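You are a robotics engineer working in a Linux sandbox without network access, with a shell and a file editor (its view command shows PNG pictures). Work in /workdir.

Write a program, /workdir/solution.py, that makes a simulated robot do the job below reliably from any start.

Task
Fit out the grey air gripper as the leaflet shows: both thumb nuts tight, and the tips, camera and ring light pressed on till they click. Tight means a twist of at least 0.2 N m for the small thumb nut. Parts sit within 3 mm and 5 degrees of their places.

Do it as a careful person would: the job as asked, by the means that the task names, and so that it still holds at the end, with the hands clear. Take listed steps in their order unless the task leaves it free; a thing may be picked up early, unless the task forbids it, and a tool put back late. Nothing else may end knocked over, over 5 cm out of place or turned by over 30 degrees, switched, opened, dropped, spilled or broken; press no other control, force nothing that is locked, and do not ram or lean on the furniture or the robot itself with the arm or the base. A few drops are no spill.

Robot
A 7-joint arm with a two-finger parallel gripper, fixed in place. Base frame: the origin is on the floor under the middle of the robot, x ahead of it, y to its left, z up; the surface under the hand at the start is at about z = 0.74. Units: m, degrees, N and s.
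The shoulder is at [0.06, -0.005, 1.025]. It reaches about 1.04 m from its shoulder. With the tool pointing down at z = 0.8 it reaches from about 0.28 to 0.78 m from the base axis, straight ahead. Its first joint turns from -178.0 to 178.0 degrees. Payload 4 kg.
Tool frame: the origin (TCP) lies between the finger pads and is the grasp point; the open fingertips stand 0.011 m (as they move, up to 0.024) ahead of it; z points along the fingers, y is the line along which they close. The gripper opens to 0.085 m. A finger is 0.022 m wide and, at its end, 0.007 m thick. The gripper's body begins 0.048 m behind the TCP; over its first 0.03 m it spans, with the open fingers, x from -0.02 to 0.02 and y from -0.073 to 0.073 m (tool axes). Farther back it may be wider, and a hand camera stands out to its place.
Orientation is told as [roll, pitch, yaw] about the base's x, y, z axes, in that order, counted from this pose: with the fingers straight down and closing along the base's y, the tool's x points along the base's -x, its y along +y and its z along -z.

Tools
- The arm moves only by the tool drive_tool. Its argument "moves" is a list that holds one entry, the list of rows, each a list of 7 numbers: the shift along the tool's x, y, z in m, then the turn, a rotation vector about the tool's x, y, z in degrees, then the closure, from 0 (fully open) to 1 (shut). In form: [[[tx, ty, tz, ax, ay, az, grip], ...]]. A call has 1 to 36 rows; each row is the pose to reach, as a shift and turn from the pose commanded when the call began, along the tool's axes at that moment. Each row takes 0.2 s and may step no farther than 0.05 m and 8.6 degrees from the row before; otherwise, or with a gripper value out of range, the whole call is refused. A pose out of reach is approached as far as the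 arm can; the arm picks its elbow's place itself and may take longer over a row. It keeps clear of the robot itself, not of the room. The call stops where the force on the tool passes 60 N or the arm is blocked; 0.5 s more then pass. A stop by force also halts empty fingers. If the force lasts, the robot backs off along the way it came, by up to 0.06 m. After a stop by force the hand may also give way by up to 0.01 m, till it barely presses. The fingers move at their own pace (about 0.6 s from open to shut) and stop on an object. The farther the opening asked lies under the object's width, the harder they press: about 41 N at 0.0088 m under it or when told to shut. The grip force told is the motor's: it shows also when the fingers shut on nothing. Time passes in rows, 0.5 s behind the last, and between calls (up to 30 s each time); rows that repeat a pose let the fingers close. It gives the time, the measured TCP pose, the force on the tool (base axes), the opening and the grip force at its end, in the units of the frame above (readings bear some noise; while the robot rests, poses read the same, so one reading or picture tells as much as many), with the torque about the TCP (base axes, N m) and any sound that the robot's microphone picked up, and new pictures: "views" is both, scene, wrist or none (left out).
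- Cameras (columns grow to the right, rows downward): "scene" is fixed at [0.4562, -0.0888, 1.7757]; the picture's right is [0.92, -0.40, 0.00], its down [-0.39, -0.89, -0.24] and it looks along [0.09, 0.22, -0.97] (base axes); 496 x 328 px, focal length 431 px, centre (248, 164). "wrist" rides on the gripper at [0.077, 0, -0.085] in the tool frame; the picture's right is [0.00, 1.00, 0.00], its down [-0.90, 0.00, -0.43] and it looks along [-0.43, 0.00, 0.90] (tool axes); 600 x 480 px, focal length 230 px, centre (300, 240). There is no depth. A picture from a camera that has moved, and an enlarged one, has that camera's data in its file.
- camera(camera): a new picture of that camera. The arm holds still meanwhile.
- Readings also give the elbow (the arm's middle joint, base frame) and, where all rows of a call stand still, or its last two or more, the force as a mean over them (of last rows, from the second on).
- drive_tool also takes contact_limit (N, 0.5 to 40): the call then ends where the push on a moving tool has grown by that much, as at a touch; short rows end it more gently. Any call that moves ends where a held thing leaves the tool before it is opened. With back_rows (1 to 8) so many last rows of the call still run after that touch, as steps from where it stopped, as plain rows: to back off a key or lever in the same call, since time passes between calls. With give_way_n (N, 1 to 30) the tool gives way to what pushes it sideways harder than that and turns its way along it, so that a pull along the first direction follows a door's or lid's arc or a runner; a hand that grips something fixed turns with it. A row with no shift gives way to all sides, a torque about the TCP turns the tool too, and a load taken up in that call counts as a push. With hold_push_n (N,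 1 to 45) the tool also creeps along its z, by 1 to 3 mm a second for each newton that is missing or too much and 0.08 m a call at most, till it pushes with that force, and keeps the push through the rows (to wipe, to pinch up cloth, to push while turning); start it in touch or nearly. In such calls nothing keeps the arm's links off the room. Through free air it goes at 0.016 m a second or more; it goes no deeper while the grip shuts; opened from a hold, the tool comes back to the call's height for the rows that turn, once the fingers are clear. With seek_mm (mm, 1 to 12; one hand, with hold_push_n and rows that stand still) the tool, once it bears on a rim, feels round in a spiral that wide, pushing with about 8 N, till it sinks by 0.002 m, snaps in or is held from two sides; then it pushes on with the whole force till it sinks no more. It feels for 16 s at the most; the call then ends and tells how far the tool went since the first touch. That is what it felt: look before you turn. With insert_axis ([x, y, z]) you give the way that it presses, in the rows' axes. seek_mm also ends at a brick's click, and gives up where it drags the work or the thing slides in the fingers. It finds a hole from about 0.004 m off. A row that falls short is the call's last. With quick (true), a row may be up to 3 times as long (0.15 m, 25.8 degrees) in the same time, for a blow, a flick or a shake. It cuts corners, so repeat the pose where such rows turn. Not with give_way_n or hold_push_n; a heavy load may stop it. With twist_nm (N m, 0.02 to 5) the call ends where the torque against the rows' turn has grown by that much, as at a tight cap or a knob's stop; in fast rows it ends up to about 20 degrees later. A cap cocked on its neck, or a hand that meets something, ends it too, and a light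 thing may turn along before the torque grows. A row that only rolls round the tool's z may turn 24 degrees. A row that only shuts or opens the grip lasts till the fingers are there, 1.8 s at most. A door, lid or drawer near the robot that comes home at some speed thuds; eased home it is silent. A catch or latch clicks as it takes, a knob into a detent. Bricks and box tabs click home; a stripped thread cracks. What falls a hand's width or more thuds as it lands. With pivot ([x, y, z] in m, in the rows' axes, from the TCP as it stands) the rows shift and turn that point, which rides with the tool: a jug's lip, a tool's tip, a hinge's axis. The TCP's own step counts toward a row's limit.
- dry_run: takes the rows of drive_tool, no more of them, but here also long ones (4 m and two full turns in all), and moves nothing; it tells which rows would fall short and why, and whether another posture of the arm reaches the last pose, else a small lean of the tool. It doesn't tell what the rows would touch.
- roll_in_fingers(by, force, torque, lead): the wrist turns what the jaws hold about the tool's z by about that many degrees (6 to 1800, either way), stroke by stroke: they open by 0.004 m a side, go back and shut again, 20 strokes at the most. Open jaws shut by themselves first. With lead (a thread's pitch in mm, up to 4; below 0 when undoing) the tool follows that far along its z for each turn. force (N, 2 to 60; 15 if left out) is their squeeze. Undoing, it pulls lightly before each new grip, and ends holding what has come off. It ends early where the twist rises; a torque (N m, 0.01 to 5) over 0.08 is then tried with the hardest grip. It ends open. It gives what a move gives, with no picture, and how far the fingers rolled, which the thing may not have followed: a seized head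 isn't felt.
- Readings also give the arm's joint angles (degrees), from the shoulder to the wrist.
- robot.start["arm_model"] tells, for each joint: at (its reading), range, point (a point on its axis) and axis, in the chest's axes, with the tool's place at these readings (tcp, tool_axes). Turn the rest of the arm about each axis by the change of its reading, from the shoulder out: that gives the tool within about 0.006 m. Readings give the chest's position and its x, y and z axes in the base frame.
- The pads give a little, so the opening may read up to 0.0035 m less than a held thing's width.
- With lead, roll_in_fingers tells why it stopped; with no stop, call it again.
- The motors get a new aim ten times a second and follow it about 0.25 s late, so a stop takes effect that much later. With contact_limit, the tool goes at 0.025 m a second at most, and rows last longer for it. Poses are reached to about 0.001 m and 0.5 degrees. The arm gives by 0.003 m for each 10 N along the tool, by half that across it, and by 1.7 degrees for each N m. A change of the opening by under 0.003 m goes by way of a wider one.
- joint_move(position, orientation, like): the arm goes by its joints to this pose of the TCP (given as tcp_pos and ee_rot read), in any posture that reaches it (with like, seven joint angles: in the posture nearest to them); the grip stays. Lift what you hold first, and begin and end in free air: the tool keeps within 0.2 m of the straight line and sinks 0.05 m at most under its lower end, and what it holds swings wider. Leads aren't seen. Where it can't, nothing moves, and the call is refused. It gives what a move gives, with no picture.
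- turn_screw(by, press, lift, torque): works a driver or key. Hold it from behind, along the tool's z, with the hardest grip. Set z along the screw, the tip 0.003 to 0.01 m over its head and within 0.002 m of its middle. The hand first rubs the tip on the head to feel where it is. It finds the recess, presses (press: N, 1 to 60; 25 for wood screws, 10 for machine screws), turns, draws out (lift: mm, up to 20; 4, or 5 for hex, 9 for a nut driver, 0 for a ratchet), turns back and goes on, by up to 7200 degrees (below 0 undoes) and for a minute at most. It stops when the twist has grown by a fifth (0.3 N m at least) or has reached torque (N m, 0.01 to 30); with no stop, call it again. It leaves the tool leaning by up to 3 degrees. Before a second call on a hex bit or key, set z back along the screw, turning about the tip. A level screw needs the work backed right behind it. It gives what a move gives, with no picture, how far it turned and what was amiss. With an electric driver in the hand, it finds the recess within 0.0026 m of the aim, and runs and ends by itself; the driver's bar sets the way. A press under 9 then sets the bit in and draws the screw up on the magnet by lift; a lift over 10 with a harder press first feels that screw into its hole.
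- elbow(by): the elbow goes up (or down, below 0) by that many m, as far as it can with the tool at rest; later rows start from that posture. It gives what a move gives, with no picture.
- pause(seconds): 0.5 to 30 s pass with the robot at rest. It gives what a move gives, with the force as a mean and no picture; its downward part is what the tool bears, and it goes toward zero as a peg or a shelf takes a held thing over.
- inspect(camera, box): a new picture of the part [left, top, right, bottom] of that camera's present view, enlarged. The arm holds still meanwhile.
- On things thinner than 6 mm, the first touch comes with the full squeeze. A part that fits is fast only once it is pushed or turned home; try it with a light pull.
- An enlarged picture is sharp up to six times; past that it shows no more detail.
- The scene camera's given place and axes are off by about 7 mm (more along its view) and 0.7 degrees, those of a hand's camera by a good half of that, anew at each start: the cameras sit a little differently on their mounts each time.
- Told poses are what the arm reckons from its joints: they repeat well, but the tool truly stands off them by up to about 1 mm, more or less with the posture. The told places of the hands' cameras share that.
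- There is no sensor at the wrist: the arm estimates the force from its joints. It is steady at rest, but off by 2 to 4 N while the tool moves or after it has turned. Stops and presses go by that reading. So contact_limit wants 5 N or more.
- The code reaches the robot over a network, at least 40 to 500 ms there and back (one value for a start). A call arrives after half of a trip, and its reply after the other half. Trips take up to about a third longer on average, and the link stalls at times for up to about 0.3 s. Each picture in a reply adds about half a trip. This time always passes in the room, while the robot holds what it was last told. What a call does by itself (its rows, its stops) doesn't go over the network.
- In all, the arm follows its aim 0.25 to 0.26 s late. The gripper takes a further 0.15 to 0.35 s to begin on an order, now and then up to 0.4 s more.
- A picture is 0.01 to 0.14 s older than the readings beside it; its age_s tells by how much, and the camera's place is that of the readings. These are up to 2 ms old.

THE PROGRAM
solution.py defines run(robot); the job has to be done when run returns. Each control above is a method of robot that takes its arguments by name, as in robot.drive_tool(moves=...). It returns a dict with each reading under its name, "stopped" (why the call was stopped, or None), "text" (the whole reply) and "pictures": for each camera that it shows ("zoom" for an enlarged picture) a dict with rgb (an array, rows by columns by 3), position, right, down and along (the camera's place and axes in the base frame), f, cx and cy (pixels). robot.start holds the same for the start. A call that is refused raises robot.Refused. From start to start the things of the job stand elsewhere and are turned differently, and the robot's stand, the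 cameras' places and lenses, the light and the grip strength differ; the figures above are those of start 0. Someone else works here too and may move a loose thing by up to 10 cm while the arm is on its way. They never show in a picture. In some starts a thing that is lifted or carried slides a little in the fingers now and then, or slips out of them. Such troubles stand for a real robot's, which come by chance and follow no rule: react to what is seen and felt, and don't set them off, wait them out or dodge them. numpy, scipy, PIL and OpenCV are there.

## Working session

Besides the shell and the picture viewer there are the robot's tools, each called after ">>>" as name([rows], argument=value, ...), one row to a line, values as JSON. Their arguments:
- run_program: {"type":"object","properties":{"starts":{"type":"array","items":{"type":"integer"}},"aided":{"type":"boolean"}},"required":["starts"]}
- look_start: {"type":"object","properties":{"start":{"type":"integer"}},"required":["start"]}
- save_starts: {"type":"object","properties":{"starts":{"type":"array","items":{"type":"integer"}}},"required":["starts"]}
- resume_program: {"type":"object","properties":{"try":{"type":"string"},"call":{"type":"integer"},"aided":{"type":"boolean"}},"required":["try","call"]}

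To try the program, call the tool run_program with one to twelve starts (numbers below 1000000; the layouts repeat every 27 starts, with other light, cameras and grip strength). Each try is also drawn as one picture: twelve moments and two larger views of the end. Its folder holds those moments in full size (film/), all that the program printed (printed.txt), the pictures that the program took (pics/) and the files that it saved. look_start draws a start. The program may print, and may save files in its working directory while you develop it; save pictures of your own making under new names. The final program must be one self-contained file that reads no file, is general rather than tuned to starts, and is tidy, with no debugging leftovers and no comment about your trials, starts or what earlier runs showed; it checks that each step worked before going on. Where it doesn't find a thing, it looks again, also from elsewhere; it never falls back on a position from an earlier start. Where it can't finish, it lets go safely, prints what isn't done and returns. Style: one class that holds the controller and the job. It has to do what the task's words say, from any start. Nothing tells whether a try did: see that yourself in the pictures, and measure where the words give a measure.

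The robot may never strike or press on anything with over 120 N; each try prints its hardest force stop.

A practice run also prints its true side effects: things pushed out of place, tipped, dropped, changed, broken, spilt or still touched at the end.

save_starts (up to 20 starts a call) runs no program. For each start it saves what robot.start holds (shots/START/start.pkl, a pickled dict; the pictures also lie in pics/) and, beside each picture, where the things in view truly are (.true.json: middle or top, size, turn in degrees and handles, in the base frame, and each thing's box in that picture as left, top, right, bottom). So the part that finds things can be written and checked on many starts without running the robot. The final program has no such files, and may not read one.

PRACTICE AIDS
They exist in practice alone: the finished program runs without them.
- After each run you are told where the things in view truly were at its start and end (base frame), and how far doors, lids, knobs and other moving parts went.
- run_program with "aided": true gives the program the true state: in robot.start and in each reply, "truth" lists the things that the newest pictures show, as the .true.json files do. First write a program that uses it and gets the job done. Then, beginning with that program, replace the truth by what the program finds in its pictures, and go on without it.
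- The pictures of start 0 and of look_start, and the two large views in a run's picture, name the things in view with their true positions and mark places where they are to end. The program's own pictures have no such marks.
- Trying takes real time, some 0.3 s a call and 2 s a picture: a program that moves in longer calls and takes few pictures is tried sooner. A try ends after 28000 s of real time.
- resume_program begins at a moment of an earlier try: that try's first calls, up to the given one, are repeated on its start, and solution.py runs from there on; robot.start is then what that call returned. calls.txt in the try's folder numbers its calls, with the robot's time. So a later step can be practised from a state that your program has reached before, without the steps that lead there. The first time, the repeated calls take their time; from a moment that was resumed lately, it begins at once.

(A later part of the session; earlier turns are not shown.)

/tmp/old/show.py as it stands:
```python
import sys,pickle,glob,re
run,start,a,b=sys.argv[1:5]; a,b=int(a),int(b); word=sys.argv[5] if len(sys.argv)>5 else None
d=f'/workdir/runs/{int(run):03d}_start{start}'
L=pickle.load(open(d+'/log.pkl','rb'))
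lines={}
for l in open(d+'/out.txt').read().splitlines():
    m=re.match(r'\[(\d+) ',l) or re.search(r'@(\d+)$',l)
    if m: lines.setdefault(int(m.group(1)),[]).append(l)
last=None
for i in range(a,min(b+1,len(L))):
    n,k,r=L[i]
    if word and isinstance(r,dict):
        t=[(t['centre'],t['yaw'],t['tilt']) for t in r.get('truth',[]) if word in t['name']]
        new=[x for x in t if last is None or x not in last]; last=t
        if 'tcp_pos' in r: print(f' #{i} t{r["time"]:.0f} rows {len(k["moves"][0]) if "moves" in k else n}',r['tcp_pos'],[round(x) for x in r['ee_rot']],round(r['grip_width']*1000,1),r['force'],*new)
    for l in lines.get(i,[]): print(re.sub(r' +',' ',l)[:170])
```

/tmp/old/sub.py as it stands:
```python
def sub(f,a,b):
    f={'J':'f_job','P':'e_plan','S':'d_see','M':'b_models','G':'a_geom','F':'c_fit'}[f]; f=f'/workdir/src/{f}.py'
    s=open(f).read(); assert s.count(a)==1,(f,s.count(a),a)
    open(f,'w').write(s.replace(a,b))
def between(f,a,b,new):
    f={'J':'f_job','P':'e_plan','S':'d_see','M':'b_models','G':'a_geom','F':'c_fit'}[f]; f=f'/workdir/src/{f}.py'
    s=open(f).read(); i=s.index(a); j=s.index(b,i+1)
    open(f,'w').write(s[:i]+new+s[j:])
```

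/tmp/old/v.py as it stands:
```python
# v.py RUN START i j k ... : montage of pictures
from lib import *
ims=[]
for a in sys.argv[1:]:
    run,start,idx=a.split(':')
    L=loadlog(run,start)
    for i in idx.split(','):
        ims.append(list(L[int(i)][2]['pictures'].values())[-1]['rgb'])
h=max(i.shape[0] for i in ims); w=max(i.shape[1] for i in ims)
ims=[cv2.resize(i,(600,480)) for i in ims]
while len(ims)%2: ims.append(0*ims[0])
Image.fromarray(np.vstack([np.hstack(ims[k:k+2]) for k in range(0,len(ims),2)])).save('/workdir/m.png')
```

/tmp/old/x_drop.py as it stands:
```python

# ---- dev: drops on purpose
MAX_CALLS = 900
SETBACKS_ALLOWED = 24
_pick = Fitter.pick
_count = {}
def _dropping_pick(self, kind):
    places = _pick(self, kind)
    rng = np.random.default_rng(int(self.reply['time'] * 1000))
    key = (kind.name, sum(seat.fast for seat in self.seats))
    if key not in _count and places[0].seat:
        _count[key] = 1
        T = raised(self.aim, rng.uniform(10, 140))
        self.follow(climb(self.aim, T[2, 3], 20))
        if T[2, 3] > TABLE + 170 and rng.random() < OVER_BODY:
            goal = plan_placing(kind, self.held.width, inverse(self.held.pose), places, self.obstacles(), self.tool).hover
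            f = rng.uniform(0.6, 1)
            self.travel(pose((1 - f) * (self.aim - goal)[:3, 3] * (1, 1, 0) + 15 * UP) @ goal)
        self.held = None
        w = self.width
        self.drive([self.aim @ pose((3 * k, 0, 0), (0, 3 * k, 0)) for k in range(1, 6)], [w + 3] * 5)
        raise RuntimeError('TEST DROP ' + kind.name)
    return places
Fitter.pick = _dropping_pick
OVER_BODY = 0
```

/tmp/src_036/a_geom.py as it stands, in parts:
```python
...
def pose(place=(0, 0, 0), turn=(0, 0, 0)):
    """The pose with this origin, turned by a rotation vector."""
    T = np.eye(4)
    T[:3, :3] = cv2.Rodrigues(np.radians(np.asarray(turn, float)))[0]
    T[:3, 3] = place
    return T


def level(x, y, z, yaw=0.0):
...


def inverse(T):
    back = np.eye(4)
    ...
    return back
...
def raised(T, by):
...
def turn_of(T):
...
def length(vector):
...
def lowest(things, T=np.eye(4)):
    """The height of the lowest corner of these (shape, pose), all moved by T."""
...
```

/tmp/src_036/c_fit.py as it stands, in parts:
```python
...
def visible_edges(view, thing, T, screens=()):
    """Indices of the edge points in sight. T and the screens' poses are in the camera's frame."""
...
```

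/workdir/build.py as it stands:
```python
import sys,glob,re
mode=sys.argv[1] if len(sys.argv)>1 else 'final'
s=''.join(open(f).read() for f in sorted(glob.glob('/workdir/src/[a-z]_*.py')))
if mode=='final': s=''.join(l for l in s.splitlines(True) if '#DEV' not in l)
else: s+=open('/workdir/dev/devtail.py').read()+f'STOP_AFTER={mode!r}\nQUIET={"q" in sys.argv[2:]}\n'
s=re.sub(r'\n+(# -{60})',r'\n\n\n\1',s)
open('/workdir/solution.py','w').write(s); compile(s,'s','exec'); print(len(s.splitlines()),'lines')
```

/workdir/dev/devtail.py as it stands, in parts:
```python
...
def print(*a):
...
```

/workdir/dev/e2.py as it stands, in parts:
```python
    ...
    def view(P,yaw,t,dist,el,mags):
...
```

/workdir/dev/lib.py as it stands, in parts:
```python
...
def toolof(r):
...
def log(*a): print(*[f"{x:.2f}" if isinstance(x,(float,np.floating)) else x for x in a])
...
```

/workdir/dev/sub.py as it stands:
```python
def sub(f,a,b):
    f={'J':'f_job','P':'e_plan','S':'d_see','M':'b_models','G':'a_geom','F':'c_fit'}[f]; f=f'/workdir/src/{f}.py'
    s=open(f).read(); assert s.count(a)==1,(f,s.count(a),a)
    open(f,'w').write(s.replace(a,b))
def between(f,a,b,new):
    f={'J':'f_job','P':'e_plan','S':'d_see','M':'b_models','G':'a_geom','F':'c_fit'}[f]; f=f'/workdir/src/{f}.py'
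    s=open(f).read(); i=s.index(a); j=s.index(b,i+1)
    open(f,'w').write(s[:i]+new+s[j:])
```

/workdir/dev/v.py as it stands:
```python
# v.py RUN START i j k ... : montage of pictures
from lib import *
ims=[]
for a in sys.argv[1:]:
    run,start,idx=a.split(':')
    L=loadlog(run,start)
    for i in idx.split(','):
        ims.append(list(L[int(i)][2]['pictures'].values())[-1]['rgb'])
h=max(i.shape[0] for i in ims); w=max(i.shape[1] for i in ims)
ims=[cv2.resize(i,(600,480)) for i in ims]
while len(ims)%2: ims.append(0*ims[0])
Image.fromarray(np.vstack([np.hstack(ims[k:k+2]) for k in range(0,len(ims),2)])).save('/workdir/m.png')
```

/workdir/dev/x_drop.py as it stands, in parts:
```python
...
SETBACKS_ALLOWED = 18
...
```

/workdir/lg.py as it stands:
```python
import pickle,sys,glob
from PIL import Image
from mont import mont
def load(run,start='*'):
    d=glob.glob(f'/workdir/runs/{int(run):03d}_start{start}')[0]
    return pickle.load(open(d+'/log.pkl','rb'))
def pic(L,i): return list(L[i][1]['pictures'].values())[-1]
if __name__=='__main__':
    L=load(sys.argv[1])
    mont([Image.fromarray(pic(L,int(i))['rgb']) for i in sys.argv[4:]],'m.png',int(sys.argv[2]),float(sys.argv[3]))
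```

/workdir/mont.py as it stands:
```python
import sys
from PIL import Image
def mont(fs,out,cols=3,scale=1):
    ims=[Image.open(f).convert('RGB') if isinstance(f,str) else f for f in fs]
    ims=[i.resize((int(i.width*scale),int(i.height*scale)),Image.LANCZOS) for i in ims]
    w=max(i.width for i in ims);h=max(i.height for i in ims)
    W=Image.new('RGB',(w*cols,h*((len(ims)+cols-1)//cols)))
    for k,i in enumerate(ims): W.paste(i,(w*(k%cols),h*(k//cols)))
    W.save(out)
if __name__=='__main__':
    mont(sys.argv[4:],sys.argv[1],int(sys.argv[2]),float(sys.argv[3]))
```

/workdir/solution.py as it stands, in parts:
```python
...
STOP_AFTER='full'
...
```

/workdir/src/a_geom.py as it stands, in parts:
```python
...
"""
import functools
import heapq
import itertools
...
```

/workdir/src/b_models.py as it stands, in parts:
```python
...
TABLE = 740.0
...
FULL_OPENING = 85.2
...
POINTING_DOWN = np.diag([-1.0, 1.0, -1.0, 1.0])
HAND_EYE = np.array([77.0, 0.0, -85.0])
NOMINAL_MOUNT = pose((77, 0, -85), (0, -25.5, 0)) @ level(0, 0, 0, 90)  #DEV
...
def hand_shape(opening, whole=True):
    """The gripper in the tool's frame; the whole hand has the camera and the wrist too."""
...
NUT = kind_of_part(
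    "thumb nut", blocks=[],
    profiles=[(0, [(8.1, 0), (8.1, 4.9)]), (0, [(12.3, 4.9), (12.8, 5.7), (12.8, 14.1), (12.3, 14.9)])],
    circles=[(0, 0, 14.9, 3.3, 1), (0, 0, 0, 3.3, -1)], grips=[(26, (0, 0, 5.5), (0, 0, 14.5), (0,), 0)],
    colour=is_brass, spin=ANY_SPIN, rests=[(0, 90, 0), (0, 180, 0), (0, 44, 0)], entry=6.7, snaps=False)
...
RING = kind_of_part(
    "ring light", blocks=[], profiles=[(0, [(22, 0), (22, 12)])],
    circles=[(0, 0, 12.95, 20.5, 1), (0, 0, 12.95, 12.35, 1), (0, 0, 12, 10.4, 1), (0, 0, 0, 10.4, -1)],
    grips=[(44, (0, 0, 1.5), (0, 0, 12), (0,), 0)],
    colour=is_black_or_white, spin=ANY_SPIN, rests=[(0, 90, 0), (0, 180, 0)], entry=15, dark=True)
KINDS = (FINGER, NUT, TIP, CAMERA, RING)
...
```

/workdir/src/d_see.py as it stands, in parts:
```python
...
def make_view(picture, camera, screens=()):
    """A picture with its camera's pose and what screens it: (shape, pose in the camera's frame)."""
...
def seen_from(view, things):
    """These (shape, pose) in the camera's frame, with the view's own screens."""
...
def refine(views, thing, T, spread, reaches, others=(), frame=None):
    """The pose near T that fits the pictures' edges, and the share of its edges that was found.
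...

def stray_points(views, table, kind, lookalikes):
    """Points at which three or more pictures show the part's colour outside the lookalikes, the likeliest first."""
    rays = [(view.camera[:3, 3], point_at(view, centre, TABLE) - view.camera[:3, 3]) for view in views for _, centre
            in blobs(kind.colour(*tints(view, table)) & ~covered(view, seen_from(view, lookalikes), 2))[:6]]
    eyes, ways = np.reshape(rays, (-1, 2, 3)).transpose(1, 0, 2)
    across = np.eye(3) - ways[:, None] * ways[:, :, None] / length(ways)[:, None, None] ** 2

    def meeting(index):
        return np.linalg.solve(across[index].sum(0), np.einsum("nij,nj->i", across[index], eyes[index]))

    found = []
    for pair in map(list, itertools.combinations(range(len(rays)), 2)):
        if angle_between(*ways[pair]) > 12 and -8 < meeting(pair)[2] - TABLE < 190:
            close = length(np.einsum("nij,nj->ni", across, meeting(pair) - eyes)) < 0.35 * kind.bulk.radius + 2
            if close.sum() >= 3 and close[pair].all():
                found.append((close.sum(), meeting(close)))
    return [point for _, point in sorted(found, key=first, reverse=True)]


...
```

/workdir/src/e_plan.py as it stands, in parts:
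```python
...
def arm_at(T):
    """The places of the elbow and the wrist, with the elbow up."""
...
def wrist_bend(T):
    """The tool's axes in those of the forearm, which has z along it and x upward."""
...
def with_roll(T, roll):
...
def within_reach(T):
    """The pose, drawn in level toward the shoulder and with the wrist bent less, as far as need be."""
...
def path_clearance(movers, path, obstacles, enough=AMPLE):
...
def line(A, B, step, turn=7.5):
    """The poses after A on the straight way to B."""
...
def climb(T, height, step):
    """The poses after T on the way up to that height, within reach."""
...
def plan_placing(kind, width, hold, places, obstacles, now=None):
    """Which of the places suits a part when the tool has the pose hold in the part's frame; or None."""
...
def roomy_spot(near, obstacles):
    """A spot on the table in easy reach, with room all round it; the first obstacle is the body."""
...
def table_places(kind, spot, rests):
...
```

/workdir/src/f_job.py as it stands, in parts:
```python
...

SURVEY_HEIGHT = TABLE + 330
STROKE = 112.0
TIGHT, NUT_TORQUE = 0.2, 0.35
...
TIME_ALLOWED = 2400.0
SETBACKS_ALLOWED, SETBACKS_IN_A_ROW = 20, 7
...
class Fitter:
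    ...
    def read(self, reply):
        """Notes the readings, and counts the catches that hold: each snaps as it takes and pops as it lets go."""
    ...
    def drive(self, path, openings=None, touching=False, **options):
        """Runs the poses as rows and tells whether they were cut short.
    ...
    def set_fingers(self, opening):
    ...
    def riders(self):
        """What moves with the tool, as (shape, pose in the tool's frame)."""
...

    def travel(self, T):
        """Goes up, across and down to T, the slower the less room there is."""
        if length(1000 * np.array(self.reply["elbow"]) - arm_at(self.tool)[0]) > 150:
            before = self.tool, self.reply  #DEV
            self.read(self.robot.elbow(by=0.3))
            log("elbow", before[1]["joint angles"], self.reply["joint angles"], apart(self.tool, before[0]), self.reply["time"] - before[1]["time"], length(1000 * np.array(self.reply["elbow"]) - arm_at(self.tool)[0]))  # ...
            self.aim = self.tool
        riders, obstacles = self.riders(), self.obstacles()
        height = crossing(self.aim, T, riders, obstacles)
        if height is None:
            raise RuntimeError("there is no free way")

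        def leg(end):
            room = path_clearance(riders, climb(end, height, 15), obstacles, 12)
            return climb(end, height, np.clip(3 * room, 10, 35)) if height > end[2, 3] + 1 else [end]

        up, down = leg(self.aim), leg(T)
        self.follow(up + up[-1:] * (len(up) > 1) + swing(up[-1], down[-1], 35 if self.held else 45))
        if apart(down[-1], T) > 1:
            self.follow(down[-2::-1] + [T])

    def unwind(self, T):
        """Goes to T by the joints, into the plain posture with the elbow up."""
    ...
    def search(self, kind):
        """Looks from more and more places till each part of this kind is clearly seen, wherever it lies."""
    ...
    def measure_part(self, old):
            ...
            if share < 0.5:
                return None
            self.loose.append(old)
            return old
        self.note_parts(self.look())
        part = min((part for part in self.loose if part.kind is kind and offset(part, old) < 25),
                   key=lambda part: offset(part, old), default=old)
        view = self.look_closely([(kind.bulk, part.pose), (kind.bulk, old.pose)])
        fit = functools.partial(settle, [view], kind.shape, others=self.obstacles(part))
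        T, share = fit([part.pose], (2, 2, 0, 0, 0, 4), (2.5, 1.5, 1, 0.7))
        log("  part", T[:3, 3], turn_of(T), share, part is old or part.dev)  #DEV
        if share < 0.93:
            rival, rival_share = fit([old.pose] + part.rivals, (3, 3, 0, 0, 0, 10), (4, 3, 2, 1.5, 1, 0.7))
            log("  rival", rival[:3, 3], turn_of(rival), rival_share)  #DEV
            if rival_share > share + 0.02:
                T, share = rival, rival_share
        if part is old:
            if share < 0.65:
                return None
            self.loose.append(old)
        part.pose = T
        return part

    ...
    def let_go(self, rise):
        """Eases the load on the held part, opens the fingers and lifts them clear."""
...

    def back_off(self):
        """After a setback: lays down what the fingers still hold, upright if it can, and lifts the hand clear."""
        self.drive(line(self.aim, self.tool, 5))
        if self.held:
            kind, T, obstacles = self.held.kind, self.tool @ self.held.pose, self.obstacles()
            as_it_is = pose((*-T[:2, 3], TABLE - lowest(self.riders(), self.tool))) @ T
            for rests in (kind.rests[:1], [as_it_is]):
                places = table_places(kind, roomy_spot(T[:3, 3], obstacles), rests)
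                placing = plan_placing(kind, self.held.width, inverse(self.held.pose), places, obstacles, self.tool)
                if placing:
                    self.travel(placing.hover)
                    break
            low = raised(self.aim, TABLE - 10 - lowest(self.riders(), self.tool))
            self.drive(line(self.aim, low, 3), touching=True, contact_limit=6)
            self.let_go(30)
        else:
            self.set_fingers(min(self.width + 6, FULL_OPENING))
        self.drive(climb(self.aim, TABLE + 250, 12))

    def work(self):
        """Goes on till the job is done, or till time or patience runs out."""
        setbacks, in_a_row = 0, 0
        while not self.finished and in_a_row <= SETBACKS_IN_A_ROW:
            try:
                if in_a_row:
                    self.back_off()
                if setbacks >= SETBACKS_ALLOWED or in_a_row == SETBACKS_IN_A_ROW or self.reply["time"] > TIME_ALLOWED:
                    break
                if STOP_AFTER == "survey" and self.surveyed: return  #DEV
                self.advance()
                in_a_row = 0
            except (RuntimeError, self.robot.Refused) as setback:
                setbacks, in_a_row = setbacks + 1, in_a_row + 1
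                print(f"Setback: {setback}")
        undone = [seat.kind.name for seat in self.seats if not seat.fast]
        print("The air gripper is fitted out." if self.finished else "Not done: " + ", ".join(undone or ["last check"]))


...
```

```bash
cd /workdir/dev && export OMP_NUM_THREADS=1 OPENBLAS_NUM_THREADS=1 && python show.py 36 57 203 222 zzz; echo; python show.py 36 58 290 310 zzz; echo;  python show.py 36 61 64 80 zzz
```

```text
 #203 t518 rows 5 [0.4941, 0.1999, 0.8467] [0, 15, 156] 22.8 [0.7, -1.3, -1.2]
[205 518s] part [498.28 197.37 740. ] [ 0. 0. 65.34] 0.91 (0.91, 0.8)
[205 518s] rival [498.27 197.37 740. ] [ 0. 0. 65.34] 0.91
 #206 t521 rows 1 [0.4942, 0.1998, 0.8468] [0, 15, 156] 38.8 [0.3, -1.4, -1.2]
 #207 t524 rows 10 [0.493, 0.1996, 0.783] [0, 15, 155] 38.8 [1.3, 1.1, 0.8]
 #208 t525 rows 2 [0.4938, 0.2, 0.7805] [0, 15, 155] 38.8 [0.2, -0.7, 0.6]
 #209 t527 rows 1 [0.4938, 0.1999, 0.7805] [0, 15, 155] 0.0 [-0.3, -0.2, -0.2]
[209 527s] grip 0.00 [0.44 0.27 0.33] [-0.3, -0.2, -0.2]
 #210 t528 rows 1 [0.4938, 0.1999, 0.7805] [0, 15, 155] 38.8 [-0.4, 0.0, -0.4]
 #211 t529 rows 2 [0.4932, 0.1999, 0.7833] [0, 15, 155] 38.8 [0.6, -0.3, -0.7]
Setback: the fingers missed the camera @211
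 #212 t530 rows 1 [0.4933, 0.1998, 0.7833] [0, 15, 155] 38.8 [0.4, -0.1, -0.8]
 #213 t531 rows 1 [0.4933, 0.1999, 0.7833] [0, 15, 155] 44.9 [0.6, -0.3, -0.8]
 #214 t536 rows 18 [0.4921, 0.199, 0.9901] [0, 15, 155] 44.9 [-1.4, -0.4, -2.4]
 #215 t537 rows 4 [0.4883, 0.2011, 1.0199] [0, 0, 155] 44.9 [-0.7, -1.1, -1.6]
 #216 t538 rows 1 [0.4883, 0.2012, 1.0198] [0, 0, 155] 84.8 [-0.9, -0.9, -1.9]
[217 538s] pick camera [498.87 283.89 740. ] cost 2.34 w 29 lean 15.00 roll -61.36 room 6.00 [0. 0. 3.] [0. 0. 3.] direct
 #218 t543 rows 1 [0.4883, 0.2012, 1.0198] [0, 0, 155] 39.3 [-1.0, -0.7, -1.9]
 #219 t544 rows 4 [0.4934, 0.2869, 1.0196] [0, 15, 156] 39.3 [-2.6, -0.8, -1.0]
 #220 t546 rows 6 [0.4953, 0.2858, 0.8464] [0, 15, 156] 39.3 [-0.4, 0.1, 0.2]
[222 546s] part [499.27 283.5 740. ] [ 0. 0. 63.83] 0.93 (0.9, 0.81)
[222 546s] rival [499.27 283.5 740. ] [ 0. 0. -26.15] 0.93

 #290 t684 rows 7 [0.5288, 0.0379, 0.9606] [0, 0, 176] 22.9 [-0.6, -2.2, 0.3]
 #291 t686 rows 5 [0.5281, 0.038, 0.8452] [0, 0, 176] 22.9 [-0.7, 0.5, 1.2]
[293 686s] part [527.7 38.12 740. ] [ 0. 0. 24.26] 0.91 (0.82, 0.88)
[293 686s] rival [527.71 38.12 740. ] [ 0. 0. 24.2] 0.91
 #294 t690 rows 1 [0.5281, 0.038, 0.8456] [0, 0, 176] 30.0 [-0.6, 0.4, 1.2]
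 #295 t692 rows 7 [0.5275, 0.0377, 0.8079] [0, 0, 174] 30.0 [1.6, 0.3, -1.5]
 #296 t694 rows 2 [0.527, 0.0387, 0.8063] [0, 0, 174] 30.0 [-0.5, 0.0, 0.2]
 #297 t695 rows 1 [0.5271, 0.0386, 0.8064] [0, 0, 174] 0.0 [-0.7, 0.0, 0.9]
[297 695s] grip 0.00 [-0.6 0.48 1.11] [-0.7, 0.0, 0.9]
 #298 t697 rows 1 [0.5271, 0.0386, 0.8064] [0, 0, 174] 30.0 [-0.8, 0.1, 0.5]
 #299 t698 rows 2 [0.5285, 0.0382, 0.8076] [0, 0, 174] 30.0 [-0.5, 0.1, 1.3]
Setback: the fingers missed the camera @299
 #300 t699 rows 1 [0.5284, 0.0382, 0.8076] [0, 0, 174] 30.0 [-0.3, 0.3, 1.3]
 #301 t700 rows 1 [0.5284, 0.0383, 0.8078] [0, 0, 174] 35.9 [-0.6, 0.2, 0.7]
 #302 t704 rows 16 [0.5276, 0.0374, 0.9907] [0, 0, 174] 35.9 [-1.9, -1.0, 1.0]
 #303 t706 rows 3 [0.5237, 0.0375, 1.0199] [0, 0, 174] 35.9 [-0.9, 0.7, -0.6]
 #304 t707 rows 1 [0.5237, 0.0376, 1.0197] [0, 0, 174] 85.1 [-1.2, 1.3, -0.4]
[305 707s] pick camera [546.64 -16.78 740. ] cost 2.72 w 29 lean 15.00 roll 38.02 room 6.00 [0. 0. 3.] [0. 0. 3.] direct
 #306 t710 rows 1 [0.5237, 0.0376, 1.0197] [0, 0, 174] 38.5 [-1.5, 1.2, -0.2]
 #307 t713 rows 8 [0.542, -0.0198, 1.0198] [0, 15, -148] 38.9 [-1.9, 0.5, 1.5]
 #308 t715 rows 6 [0.5426, -0.0193, 0.8457] [0, 15, -148] 38.9 [-2.2, -0.9, 0.3]
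[310 715s] part [546.47 -16.3 740. ] [ 0. 0. 31.67] 0.97 (0.9, 0.88)

[65 118s] part [558.42 -73.81 740. ] [0. 0. 2.17] 0.99 (0.89, 0.99)
 #66 t121 rows 1 [0.558, -0.0729, 0.8453] [0, 0, 60] 36.0 [1.2, -1.2, 1.6]
 #67 t125 rows 12 [0.5589, -0.0743, 0.7704] [0, 0, 60] 36.0 [0.7, -0.5, 0.7]
 #68 t126 rows 2 [0.5583, -0.0734, 0.768] [0, 0, 60] 36.0 [-1.3, 0.4, -1.0]
 #69 t127 rows 1 [0.5584, -0.0734, 0.7682] [0, 0, 60] 0.0 [-0.6, 0.4, -0.7]
[69 127s] grip 0.00 [-0.02 0.41 0.67] [-0.6, 0.4, -0.7]
 #70 t128 rows 1 [0.5584, -0.0734, 0.7682] [0, 0, 60] 36.0 [-0.8, 0.4, -1.0]
 #71 t129 rows 2 [0.5583, -0.0742, 0.7706] [0, 0, 59] 36.0 [-1.4, 1.8, -2.1]
Setback: the fingers missed the thumb nut @71
 #72 t130 rows 1 [0.5583, -0.0742, 0.7705] [0, 0, 60] 36.0 [-1.1, 1.8, -1.3]
 #73 t131 rows 1 [0.5584, -0.0742, 0.7705] [0, 0, 60] 41.9 [-1.1, 1.7, -1.8]
 #74 t136 rows 19 [0.559, -0.0733, 0.9902] [0, 0, 60] 41.9 [-1.5, 2.1, -2.0]
 #75 t137 rows 3 [0.5614, -0.0696, 1.0199] [0, 0, 60] 41.9 [-0.8, 0.2, 0.1]
 #76 t139 rows 1 [0.5614, -0.0696, 1.0198] [0, 0, 60] 84.8 [-0.1, 0.6, -0.2]
[77 139s] pick thumb nut [574.38 138.06 740. ] cost 0.36 w 26 lean 0.00 roll -105.22 room 6.00 [0. 0. 3.] [0. 0. 3.] direct
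 #78 t141 rows 1 [0.5613, -0.0696, 1.0198] [0, 0, 60] 36.0 [0.1, 0.6, -0.3]
 #79 t143 rows 7 [0.5746, 0.1383, 1.0207] [0, 0, 90] 36.5 [-1.9, -0.6, -2.1]
 #80 t145 rows 6 [0.5745, 0.1388, 0.8442] [0, 0, 90] 36.0 [-1.6, 0.0, -1.1]
```

```bash
cd /workdir/dev && export OMP_NUM_THREADS=1 OPENBLAS_NUM_THREADS=1 && grep -n "thumb nut\|  held\|  part" ../runs/036_start54/out.txt | sed -n 5,9p | cut -c1-130; python - <<'E'
import re
t=open('/workdir/runs/036_start54/out.txt').read()
i=t.index('pick thumb nut'); a=re.search(r'\[(\d+) \d+s\] +part',t[i:]).group(1); b=re.search(r'\[(\d+) \d+s\] +held',t[i:]).group(1)
import os; os.system(f'python v.py 36:54:135,142,{a},{b}')
E
```

```text
19:[38 78s]   part [450.38  90.63 740.  ] [  0.     0.   163.61] 1.00 (0.87, 0.87)
21:[46 95s]   held [-0.22 -0.48 -0.15] [-0.   -0.55  0.  ] 0.88
26:[56 110s]   part [683.15 259.1  740.  ] [  0.    0.  -82.5] 0.97 (0.77, 0.97)
28:[64 128s]   held [ 0.98 -0.57  0.08] [-0.   0.1  0. ] 0.91
32:[70 139s] pick thumb nut [540.41 187.39 740.  ] cost 0.41 w 26 lean 0.00 roll -115.12 room 6.00 [0. 0. 3.] [0. 0. 3.] direct
```

View /workdir/m.png

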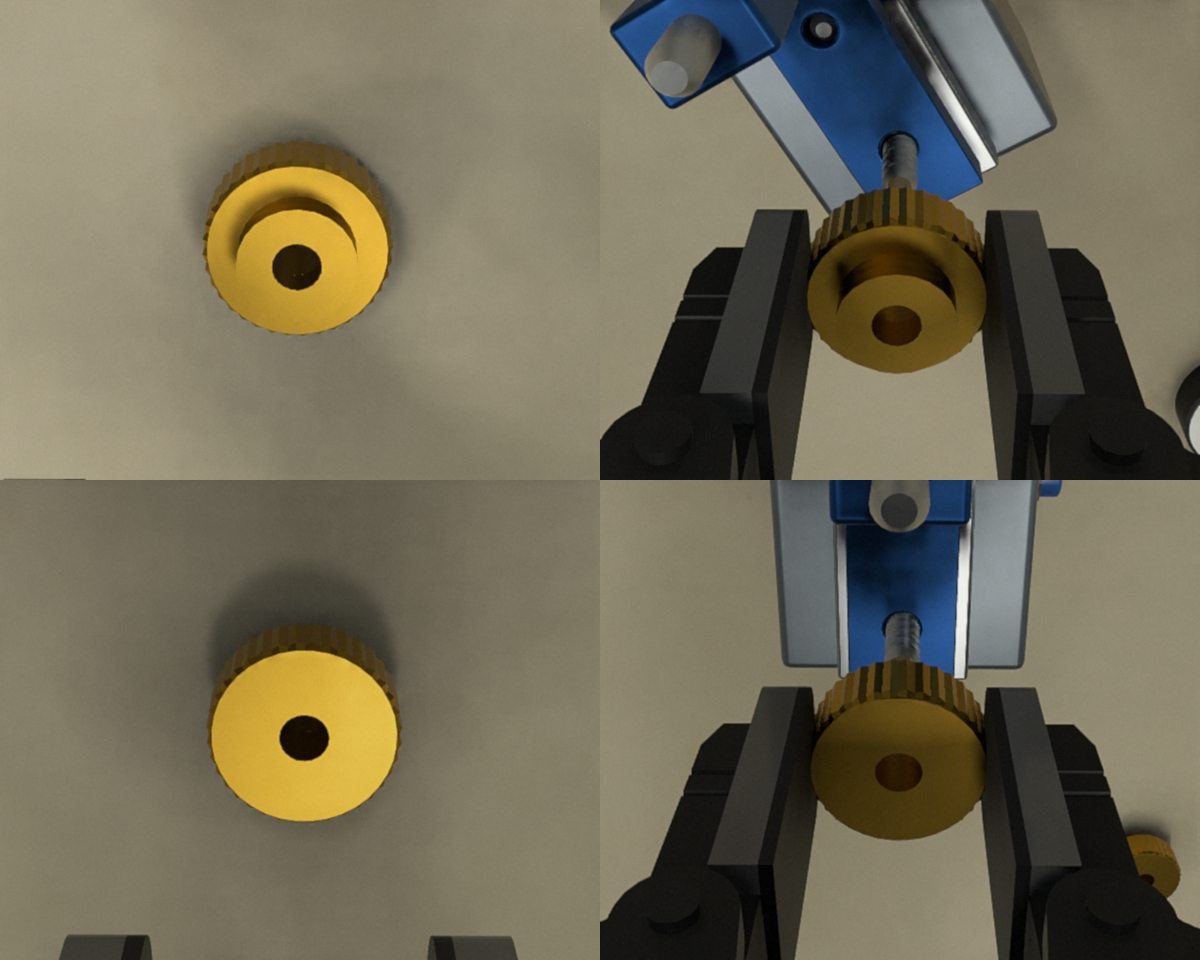

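```bash
cd /workdir/dev && export OMP_NUM_THREADS=1 OPENBLAS_NUM_THREADS=1 && cat > t.py <<'E'
from lib import *
import os,re
def evidence(view, thing, fit):
    T, share = fit
    return (2 * share - 1) * thing.weights[visible_edges(view, thing, inverse(view.camera) @ T)].sum()
num=lambda s: np.array([float(x) for x in s.split()])
for d in sorted(glob.glob('/workdir/runs/0*')):
    run=int(d.split('/')[-1][:3]); start=d.split('start')[-1]
    if run not in (27,28,36): continue
    out=open(d+'/out.txt').read(); L=pickle.load(open(d+'/log.pkl','rb'))
    m=re.search(r'calib \[.*?\] \S+ \[(.*?)\] \[(.*?)\]',out)
    mount=NOMINAL_MOUNT@pose(turn=num(m.group(2))); mount[:3,3]=HAND_EYE+num(m.group(1))
    kind=None
    for l in out.splitlines():
        m=re.search(r'pick ([a-z ]+) \[',l)
        if m: kind={k.name:k for k in KINDS}[m.group(1)]
        m=re.match(r'\[(\d+) \d+s\] +part \[(.*?)\] \[(.*?)\] (\S+)',l)
        if m and kind in (NUT,RING):
            i=int(m.group(1)); T=pose(num(m.group(2)),num(m.group(3)))
            if abs(T[2,2])<0.9 or float(m.group(4))<0.5: continue
            ok=[x for x in L if isinstance(x[2],dict)]
            p=dict(ok[i][2]['pictures']['zoom']); p['rgb']=cv2.imdecode(p['rgb'],1)
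            j=i
            while 'tcp_pos' not in ok[j][2]: j-=1
            v=make_view(p,toolof(ok[j][2])@mount,[(hand_shape(round(ok[j][2]['grip_width']*1000),False),inverse(mount))])
            fits=[refine([v],kind.shape,level(*T[:2,3],0)@kind.rests[k],(3,3,0,0,0,10),(4,3,2,1.5,1,0.7)) for k in (0,2)]
            e=[evidence(v,kind.shape,f) for f in fits]
            print(run,start,i,kind.name[:4],'shares %.2f %.2f ev %.0f %.0f ratio %.2f'%(fits[0][1],fits[1][1],*e,e[1]/e[0]),[t['tilt'] for t in ok[i][2].get('truth',[]) if kind.name in t['name'] and length(np.array(t['centre'][:2])*1000-T[:2,3])<15])
E
python t.py > /tmp/o.txt; grep thum /tmp/o.txt | sort -k12 -n | awk 'NR%8==0 || $12>0.55'; grep ring /tmp/o.txt | sort -k12 -n | awk 'NR%5==0 || $12>0.62'
```

```text
27 39 248 thum shares 0.99 0.58 ev 178 40 ratio 0.22 [0]
27 43 219 thum shares 1.00 0.59 ev 181 46 ratio 0.25 [0]
28 44 132 thum shares 1.00 0.59 ev 175 46 ratio 0.26 [0]
36 59 61 thum shares 0.99 0.60 ev 179 49 ratio 0.27 []
27 31 191 thum shares 1.00 0.60 ev 181 53 ratio 0.29 [0]
28 5 145 thum shares 1.00 0.60 ev 181 53 ratio 0.29 [0]
36 57 105 thum shares 1.00 0.60 ev 181 54 ratio 0.30 []
36 63 129 thum shares 1.00 0.61 ev 181 58 ratio 0.32 []
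28 44 247 thum shares 0.99 0.68 ev 176 94 ratio 0.53 [0]
28 10 458 thum shares 0.87 0.89 ev 133 197 ratio 1.48 [180]
27 43 236 thum shares 0.85 0.87 ev 126 190 ratio 1.50 [180]
27 31 334 thum shares 0.85 0.88 ev 126 191 ratio 1.51 [180]
27 39 266 thum shares 0.86 0.88 ev 129 194 ratio 1.51 [180]
27 43 240 thum shares 0.85 0.88 ev 127 192 ratio 1.52 [180]
36 54 135 thum shares 0.87 0.89 ev 132 201 ratio 1.52 []
36 54 194 thum shares 0.81 0.84 ev 114 175 ratio 1.53 []
36 65 76 thum shares 0.86 0.89 ev 129 198 ratio 1.54 []
36 65 81 thum shares 0.84 0.87 ev 123 190 ratio 1.54 []
27 42 225 thum shares 0.84 0.88 ev 123 192 ratio 1.56 [180]
27 31 330 thum shares 0.86 0.90 ev 131 206 ratio 1.57 [180]
27 42 229 thum shares 0.84 0.88 ev 124 194 ratio 1.57 [180]
27 31 299 thum shares 0.84 0.88 ev 123 195 ratio 1.59 [180]
36 54 190 thum shares 0.85 0.89 ev 125 202 ratio 1.62 []
27 39 270 thum shares 0.83 0.89 ev 119 197 ratio 1.66 [180]
27 31 295 thum shares 0.85 0.91 ev 125 211 ratio 1.68 [180]
28 10 454 thum shares 0.84 0.98 ev 122 246 ratio 2.01 [180]
27 35 461 ring shares 0.97 0.95 ev 408 228 ratio 0.56 [0]
27 43 561 ring shares 0.99 0.97 ev 423 241 ratio 0.57 [0]
36 61 288 ring shares 0.98 0.97 ev 422 242 ratio 0.57 []
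36 64 257 ring shares 0.99 0.98 ev 428 247 ratio 0.58 []
```

```bash
cd /workdir/dev && python - <<'E'
from sub import *
sub('S','''def stray_points(''','''def evidence(view, thing, T, share, others):
    """How much speaks for a fit: the edges in sight that were found, less those that weren't."""
    in_sight = visible_edges(view, thing, inverse(view.camera) @ T, seen_from(view, others))
    return (2 * share - 1) * thing.weights[in_sight].sum()


def stray_points(''')
between('J','''        fit = functools.partial(settle, [view], kind.shape, others=self.obstacles(part))''','''        if part is old:
            if share < 0.65''','''        others = self.obstacles(part)
        T, share = refine([view], kind.shape, part.pose, (2, 2, 0, 0, 0, 4), (2.5, 1.5, 1, 0.7), others)
        log("  part", T[:3, 3], turn_of(T), share, part is old or part.dev)  #DEV
        if share < 0.93 or T[2, 2] < 0.9:
            rivals = [refine([view], kind.shape, guess, (3, 3, 0, 0, 0, 10), (4, 3, 2, 1.5, 1, 0.7), others)
                      for guess in [old.pose] + part.rivals]
            T, share = max((T, share), *rivals, key=lambda fit: evidence(view, kind.shape, *fit, others))
            log("  rival", T[:3, 3], turn_of(T), share)  #DEV
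''')
between('J','''    def travel(self, T):''','''        riders, obstacles = self.riders(), self.obstacles()''','''    def straighten(self):
        """Brings the arm back into its plain posture if the wrist has flipped over or the elbow has sagged."""
        if self.reply["joint angles"][5] < 0:
            self.drive(climb(self.aim, OVER_LEAFLET, 15))
            with contextlib.suppress(self.robot.Refused):
                self.unwind(within_reach(with_roll(pose(self.aim[:3, 3]) @ POINTING_DOWN, 0)))
            log("unflipped", self.reply["joint angles"])  #DEV
        elif length(1000 * np.array(self.reply["elbow"]) - arm_at(self.tool)[0]) > 150:
            self.read(self.robot.elbow(by=0.3))
            log("elbow", self.reply["joint angles"])  #DEV
            self.aim = self.tool

    def travel(self, T):
        """Goes up, across and down to T, the slower the less room there is."""
        if wrist_bend(self.tool)[0, 2] < -0.3:
            self.straighten()
''')
sub('J','''SURVEY_HEIGHT = TABLE + 330
''','''SURVEY_HEIGHT, OVER_LEAFLET = TABLE + 330, TABLE + 380
''')
sub('G','import functools\n','import contextlib\nimport functools\n')
between('J','''    def back_off(self):''','''    def work(self):''','''    def find_room(self):
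        """Brings the held part over a free spot of the table, upright if it can, unless it is over one already."""
        kind, T, obstacles = self.held.kind, self.tool @ self.held.pose, self.obstacles()
        drop = TABLE - lowest(self.riders(), self.tool)
        way_down = line(self.tool, raised(self.tool, drop), 10)
        if T[2, 2] > 0.98 and path_clearance(self.riders(), way_down, obstacles, 12) >= 12:
            return
        for rest in (kind.rests[0], pose((*-T[:2, 3], drop)) @ T):
            places = table_places(kind, roomy_spot(T[:3, 3], obstacles), [rest])
            if placing := plan_placing(kind, self.held.width, inverse(self.held.pose), places, obstacles, self.tool):
                return self.travel(placing.hover)

    def back_off(self, stuck):
        """After a setback: lays down what the fingers still hold, on the spot if stuck, and lifts the hand clear."""
        self.drive(line(self.aim, self.tool, 5))
        if self.held:
            if not stuck:
                self.find_room()
            low = raised(self.aim, TABLE - 10 - lowest(self.riders(), self.tool))
            self.drive(line(self.aim, low, 3), touching=True, contact_limit=6)
            self.let_go(0)
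        else:
            self.set_fingers(min(self.width + 6, FULL_OPENING))
        self.drive(climb(self.aim, TABLE + 250, 12))

''')
E
grep -n "def work" -A22 ../src/f_job.py
```

```text
712:    def work(self):
713-        """Goes on till the job is done, or till time or patience runs out."""
714-        setbacks, in_a_row = 0, 0
715-        while not self.finished and in_a_row <= SETBACKS_IN_A_ROW:
716-            try:
717-                if in_a_row:
718-                    self.back_off()
719-                if setbacks >= SETBACKS_ALLOWED or in_a_row == SETBACKS_IN_A_ROW or self.reply["time"] > TIME_ALLOWED:
720-                    break
721-                if STOP_AFTER == "survey" and self.surveyed: return  #DEV
722-                self.advance()
723-                in_a_row = 0
724-            except (RuntimeError, self.robot.Refused) as setback:
725-                setbacks, in_a_row = setbacks + 1, in_a_row + 1
726-                print(f"Setback: {setback}")
727-        undone = [seat.kind.name for seat in self.seats if not seat.fast]
728-        print("The air gripper is fitted out." if self.finished else "Not done: " + ", ".join(undone or ["last check"]))
729-
730-
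731-def run(robot):
732-    Fitter(robot).work()
```

```bash
cd /workdir/dev && python - <<'E'
from sub import *
sub('J','self.let_go(0)','self.let_go(30)')
between('J','''    def work(self):''','''        undone = [''','''    def attempt(self, step, *arguments):
        """Runs a step and tells whether it worked."""
        try:
            step(*arguments)
        except (RuntimeError, self.robot.Refused) as setback:
            print(f"Setback: {setback}")
            return False
        return True

    def work(self):
        """Goes on till the job is done, or till time or patience runs out."""
        setbacks = in_a_row = 0
        while not self.finished and self.reply["time"] < TIME_ALLOWED:
            if STOP_AFTER == "survey" and self.surveyed: return  #DEV
            if self.attempt(self.advance):
                in_a_row = 0
                continue
            setbacks, in_a_row = setbacks + 1, in_a_row + 1
            is_clear = any(self.attempt(self.back_off, stuck) for stuck in (False, False, False, True))
            if not is_clear or setbacks == SETBACKS_ALLOWED or in_a_row == SETBACKS_IN_A_ROW:
                break
''')
E
cat x_drop.py mkresume.py; cd .. && python build.py full q
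```

```text
# ---- dev: drops on purpose
MAX_CALLS = 900
SETBACKS_ALLOWED = 18
_pick = Fitter.pick
_count = {}
def _dropping_pick(self, part, plan):
    _pick(self, part, plan); kind, places = part.kind, plan.places
    rng = np.random.default_rng(int(self.reply['time'] * 1000))
    key = (kind.name, sum(seat.fast for seat in self.seats))
    if key not in _count and places[0].seat:
        _count[key] = 1
        if rng.random() > SHARE: return places
        if rng.random() < OVER_BODY:
            goal = plan_placing(kind, self.held.width, inverse(self.held.pose), places, self.obstacles(), self.tool).hover
            way = (self.aim - goal)[:3, 3] * (1, 1, 0)
            self.travel(pose(way / length(way) * rng.uniform(0, 5) ** 2 + rng.uniform(0, 25) * UP) @ goal)
        else:
            self.follow(climb(self.aim, self.aim[2, 3] + rng.uniform(10, 140), 20))
        self.held = None
        self.drive([self.aim] * 4, [self.width + 5] * 4, views='wrist')
        print('LANDED', [(np.round(apply(inverse(self.body), 1000 * np.array(t['centre']))).tolist(), t['tilt']) for t in self.reply['truth'] if kind.name in t['name']])
        raise RuntimeError('TEST DROP ' + kind.name)
    return places
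Fitter.pick = _dropping_pick
OVER_BODY = 1
SHARE = 0.6
# appends a hook that restores the Fitter's state when resuming
import glob,pickle,base64,sys,numpy as np
S={}
for f in glob.glob('/tmp/state_*.pkl'):
    _,run,st,i=f[:-4].split('_')
    if int(run)<28: continue
    L=pickle.load(open(f'/workdir/runs/{int(run):03d}_start{st}/log.pkl','rb'))
    if 'time' in L[int(i)-1][2]:
        d=pickle.load(open(f,'rb')); S[f]=(L[int(i)-1][2].get('tcp_pos',[9,9,9]),d)
open('/workdir/solution.py','a').write(f'''
import base64
_S = pickle.loads(base64.b64decode({base64.b64encode(pickle.dumps(S))!r}))
_init = Fitter.__init__
def _resumed(self, robot):
    if 'wrist' not in (robot.start.get('pictures') or {{}}): robot.start = {{**robot.start, 'pictures': robot.camera(camera='wrist')['pictures']}}
    _init(self, robot)
    d = min(_S.values(), key=lambda s: length(np.subtract(s[0], robot.start['tcp_pos'])))[1]; K = {{k.name: k for k in KINDS}}
    self.body, self.leaflet, self.mount, self.table = (d[k] for k in 'body leaflet mount table'.split())
    self.loose = [Record(kind=K[n], pose=T, score=s, rivals=[], stray=False, sure=s > .38, dev=0) for n, T, s in d['loose']]
    for s, (T, f) in zip(self.seats, d['seats']): s.pose, s.fast = T, f
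    self.surveyed, self.opening = True, self.width
    self.catches = sum(s.fast and s.kind.snaps for s in self.seats)
    self.n0 = sum(s.fast for s in self.seats)
    self.back_off()
Fitter.__init__ = _resumed
_adv = Fitter.advance
def _advance(self):
    if sum(s.fast for s in self.seats) > self.n0: self.finished = True
    else: _adv(self)
Fitter.advance = _advance
MAX_CALLS = 220
''')
1829 lines
```

```bash
cd /workdir && sed -i 's/self.back_off()/self.back_off(False)/' dev/mkresume.py && rm -rf /tmp/src_038 && cp -r src /tmp/src_038
```

```text
(no output)
```

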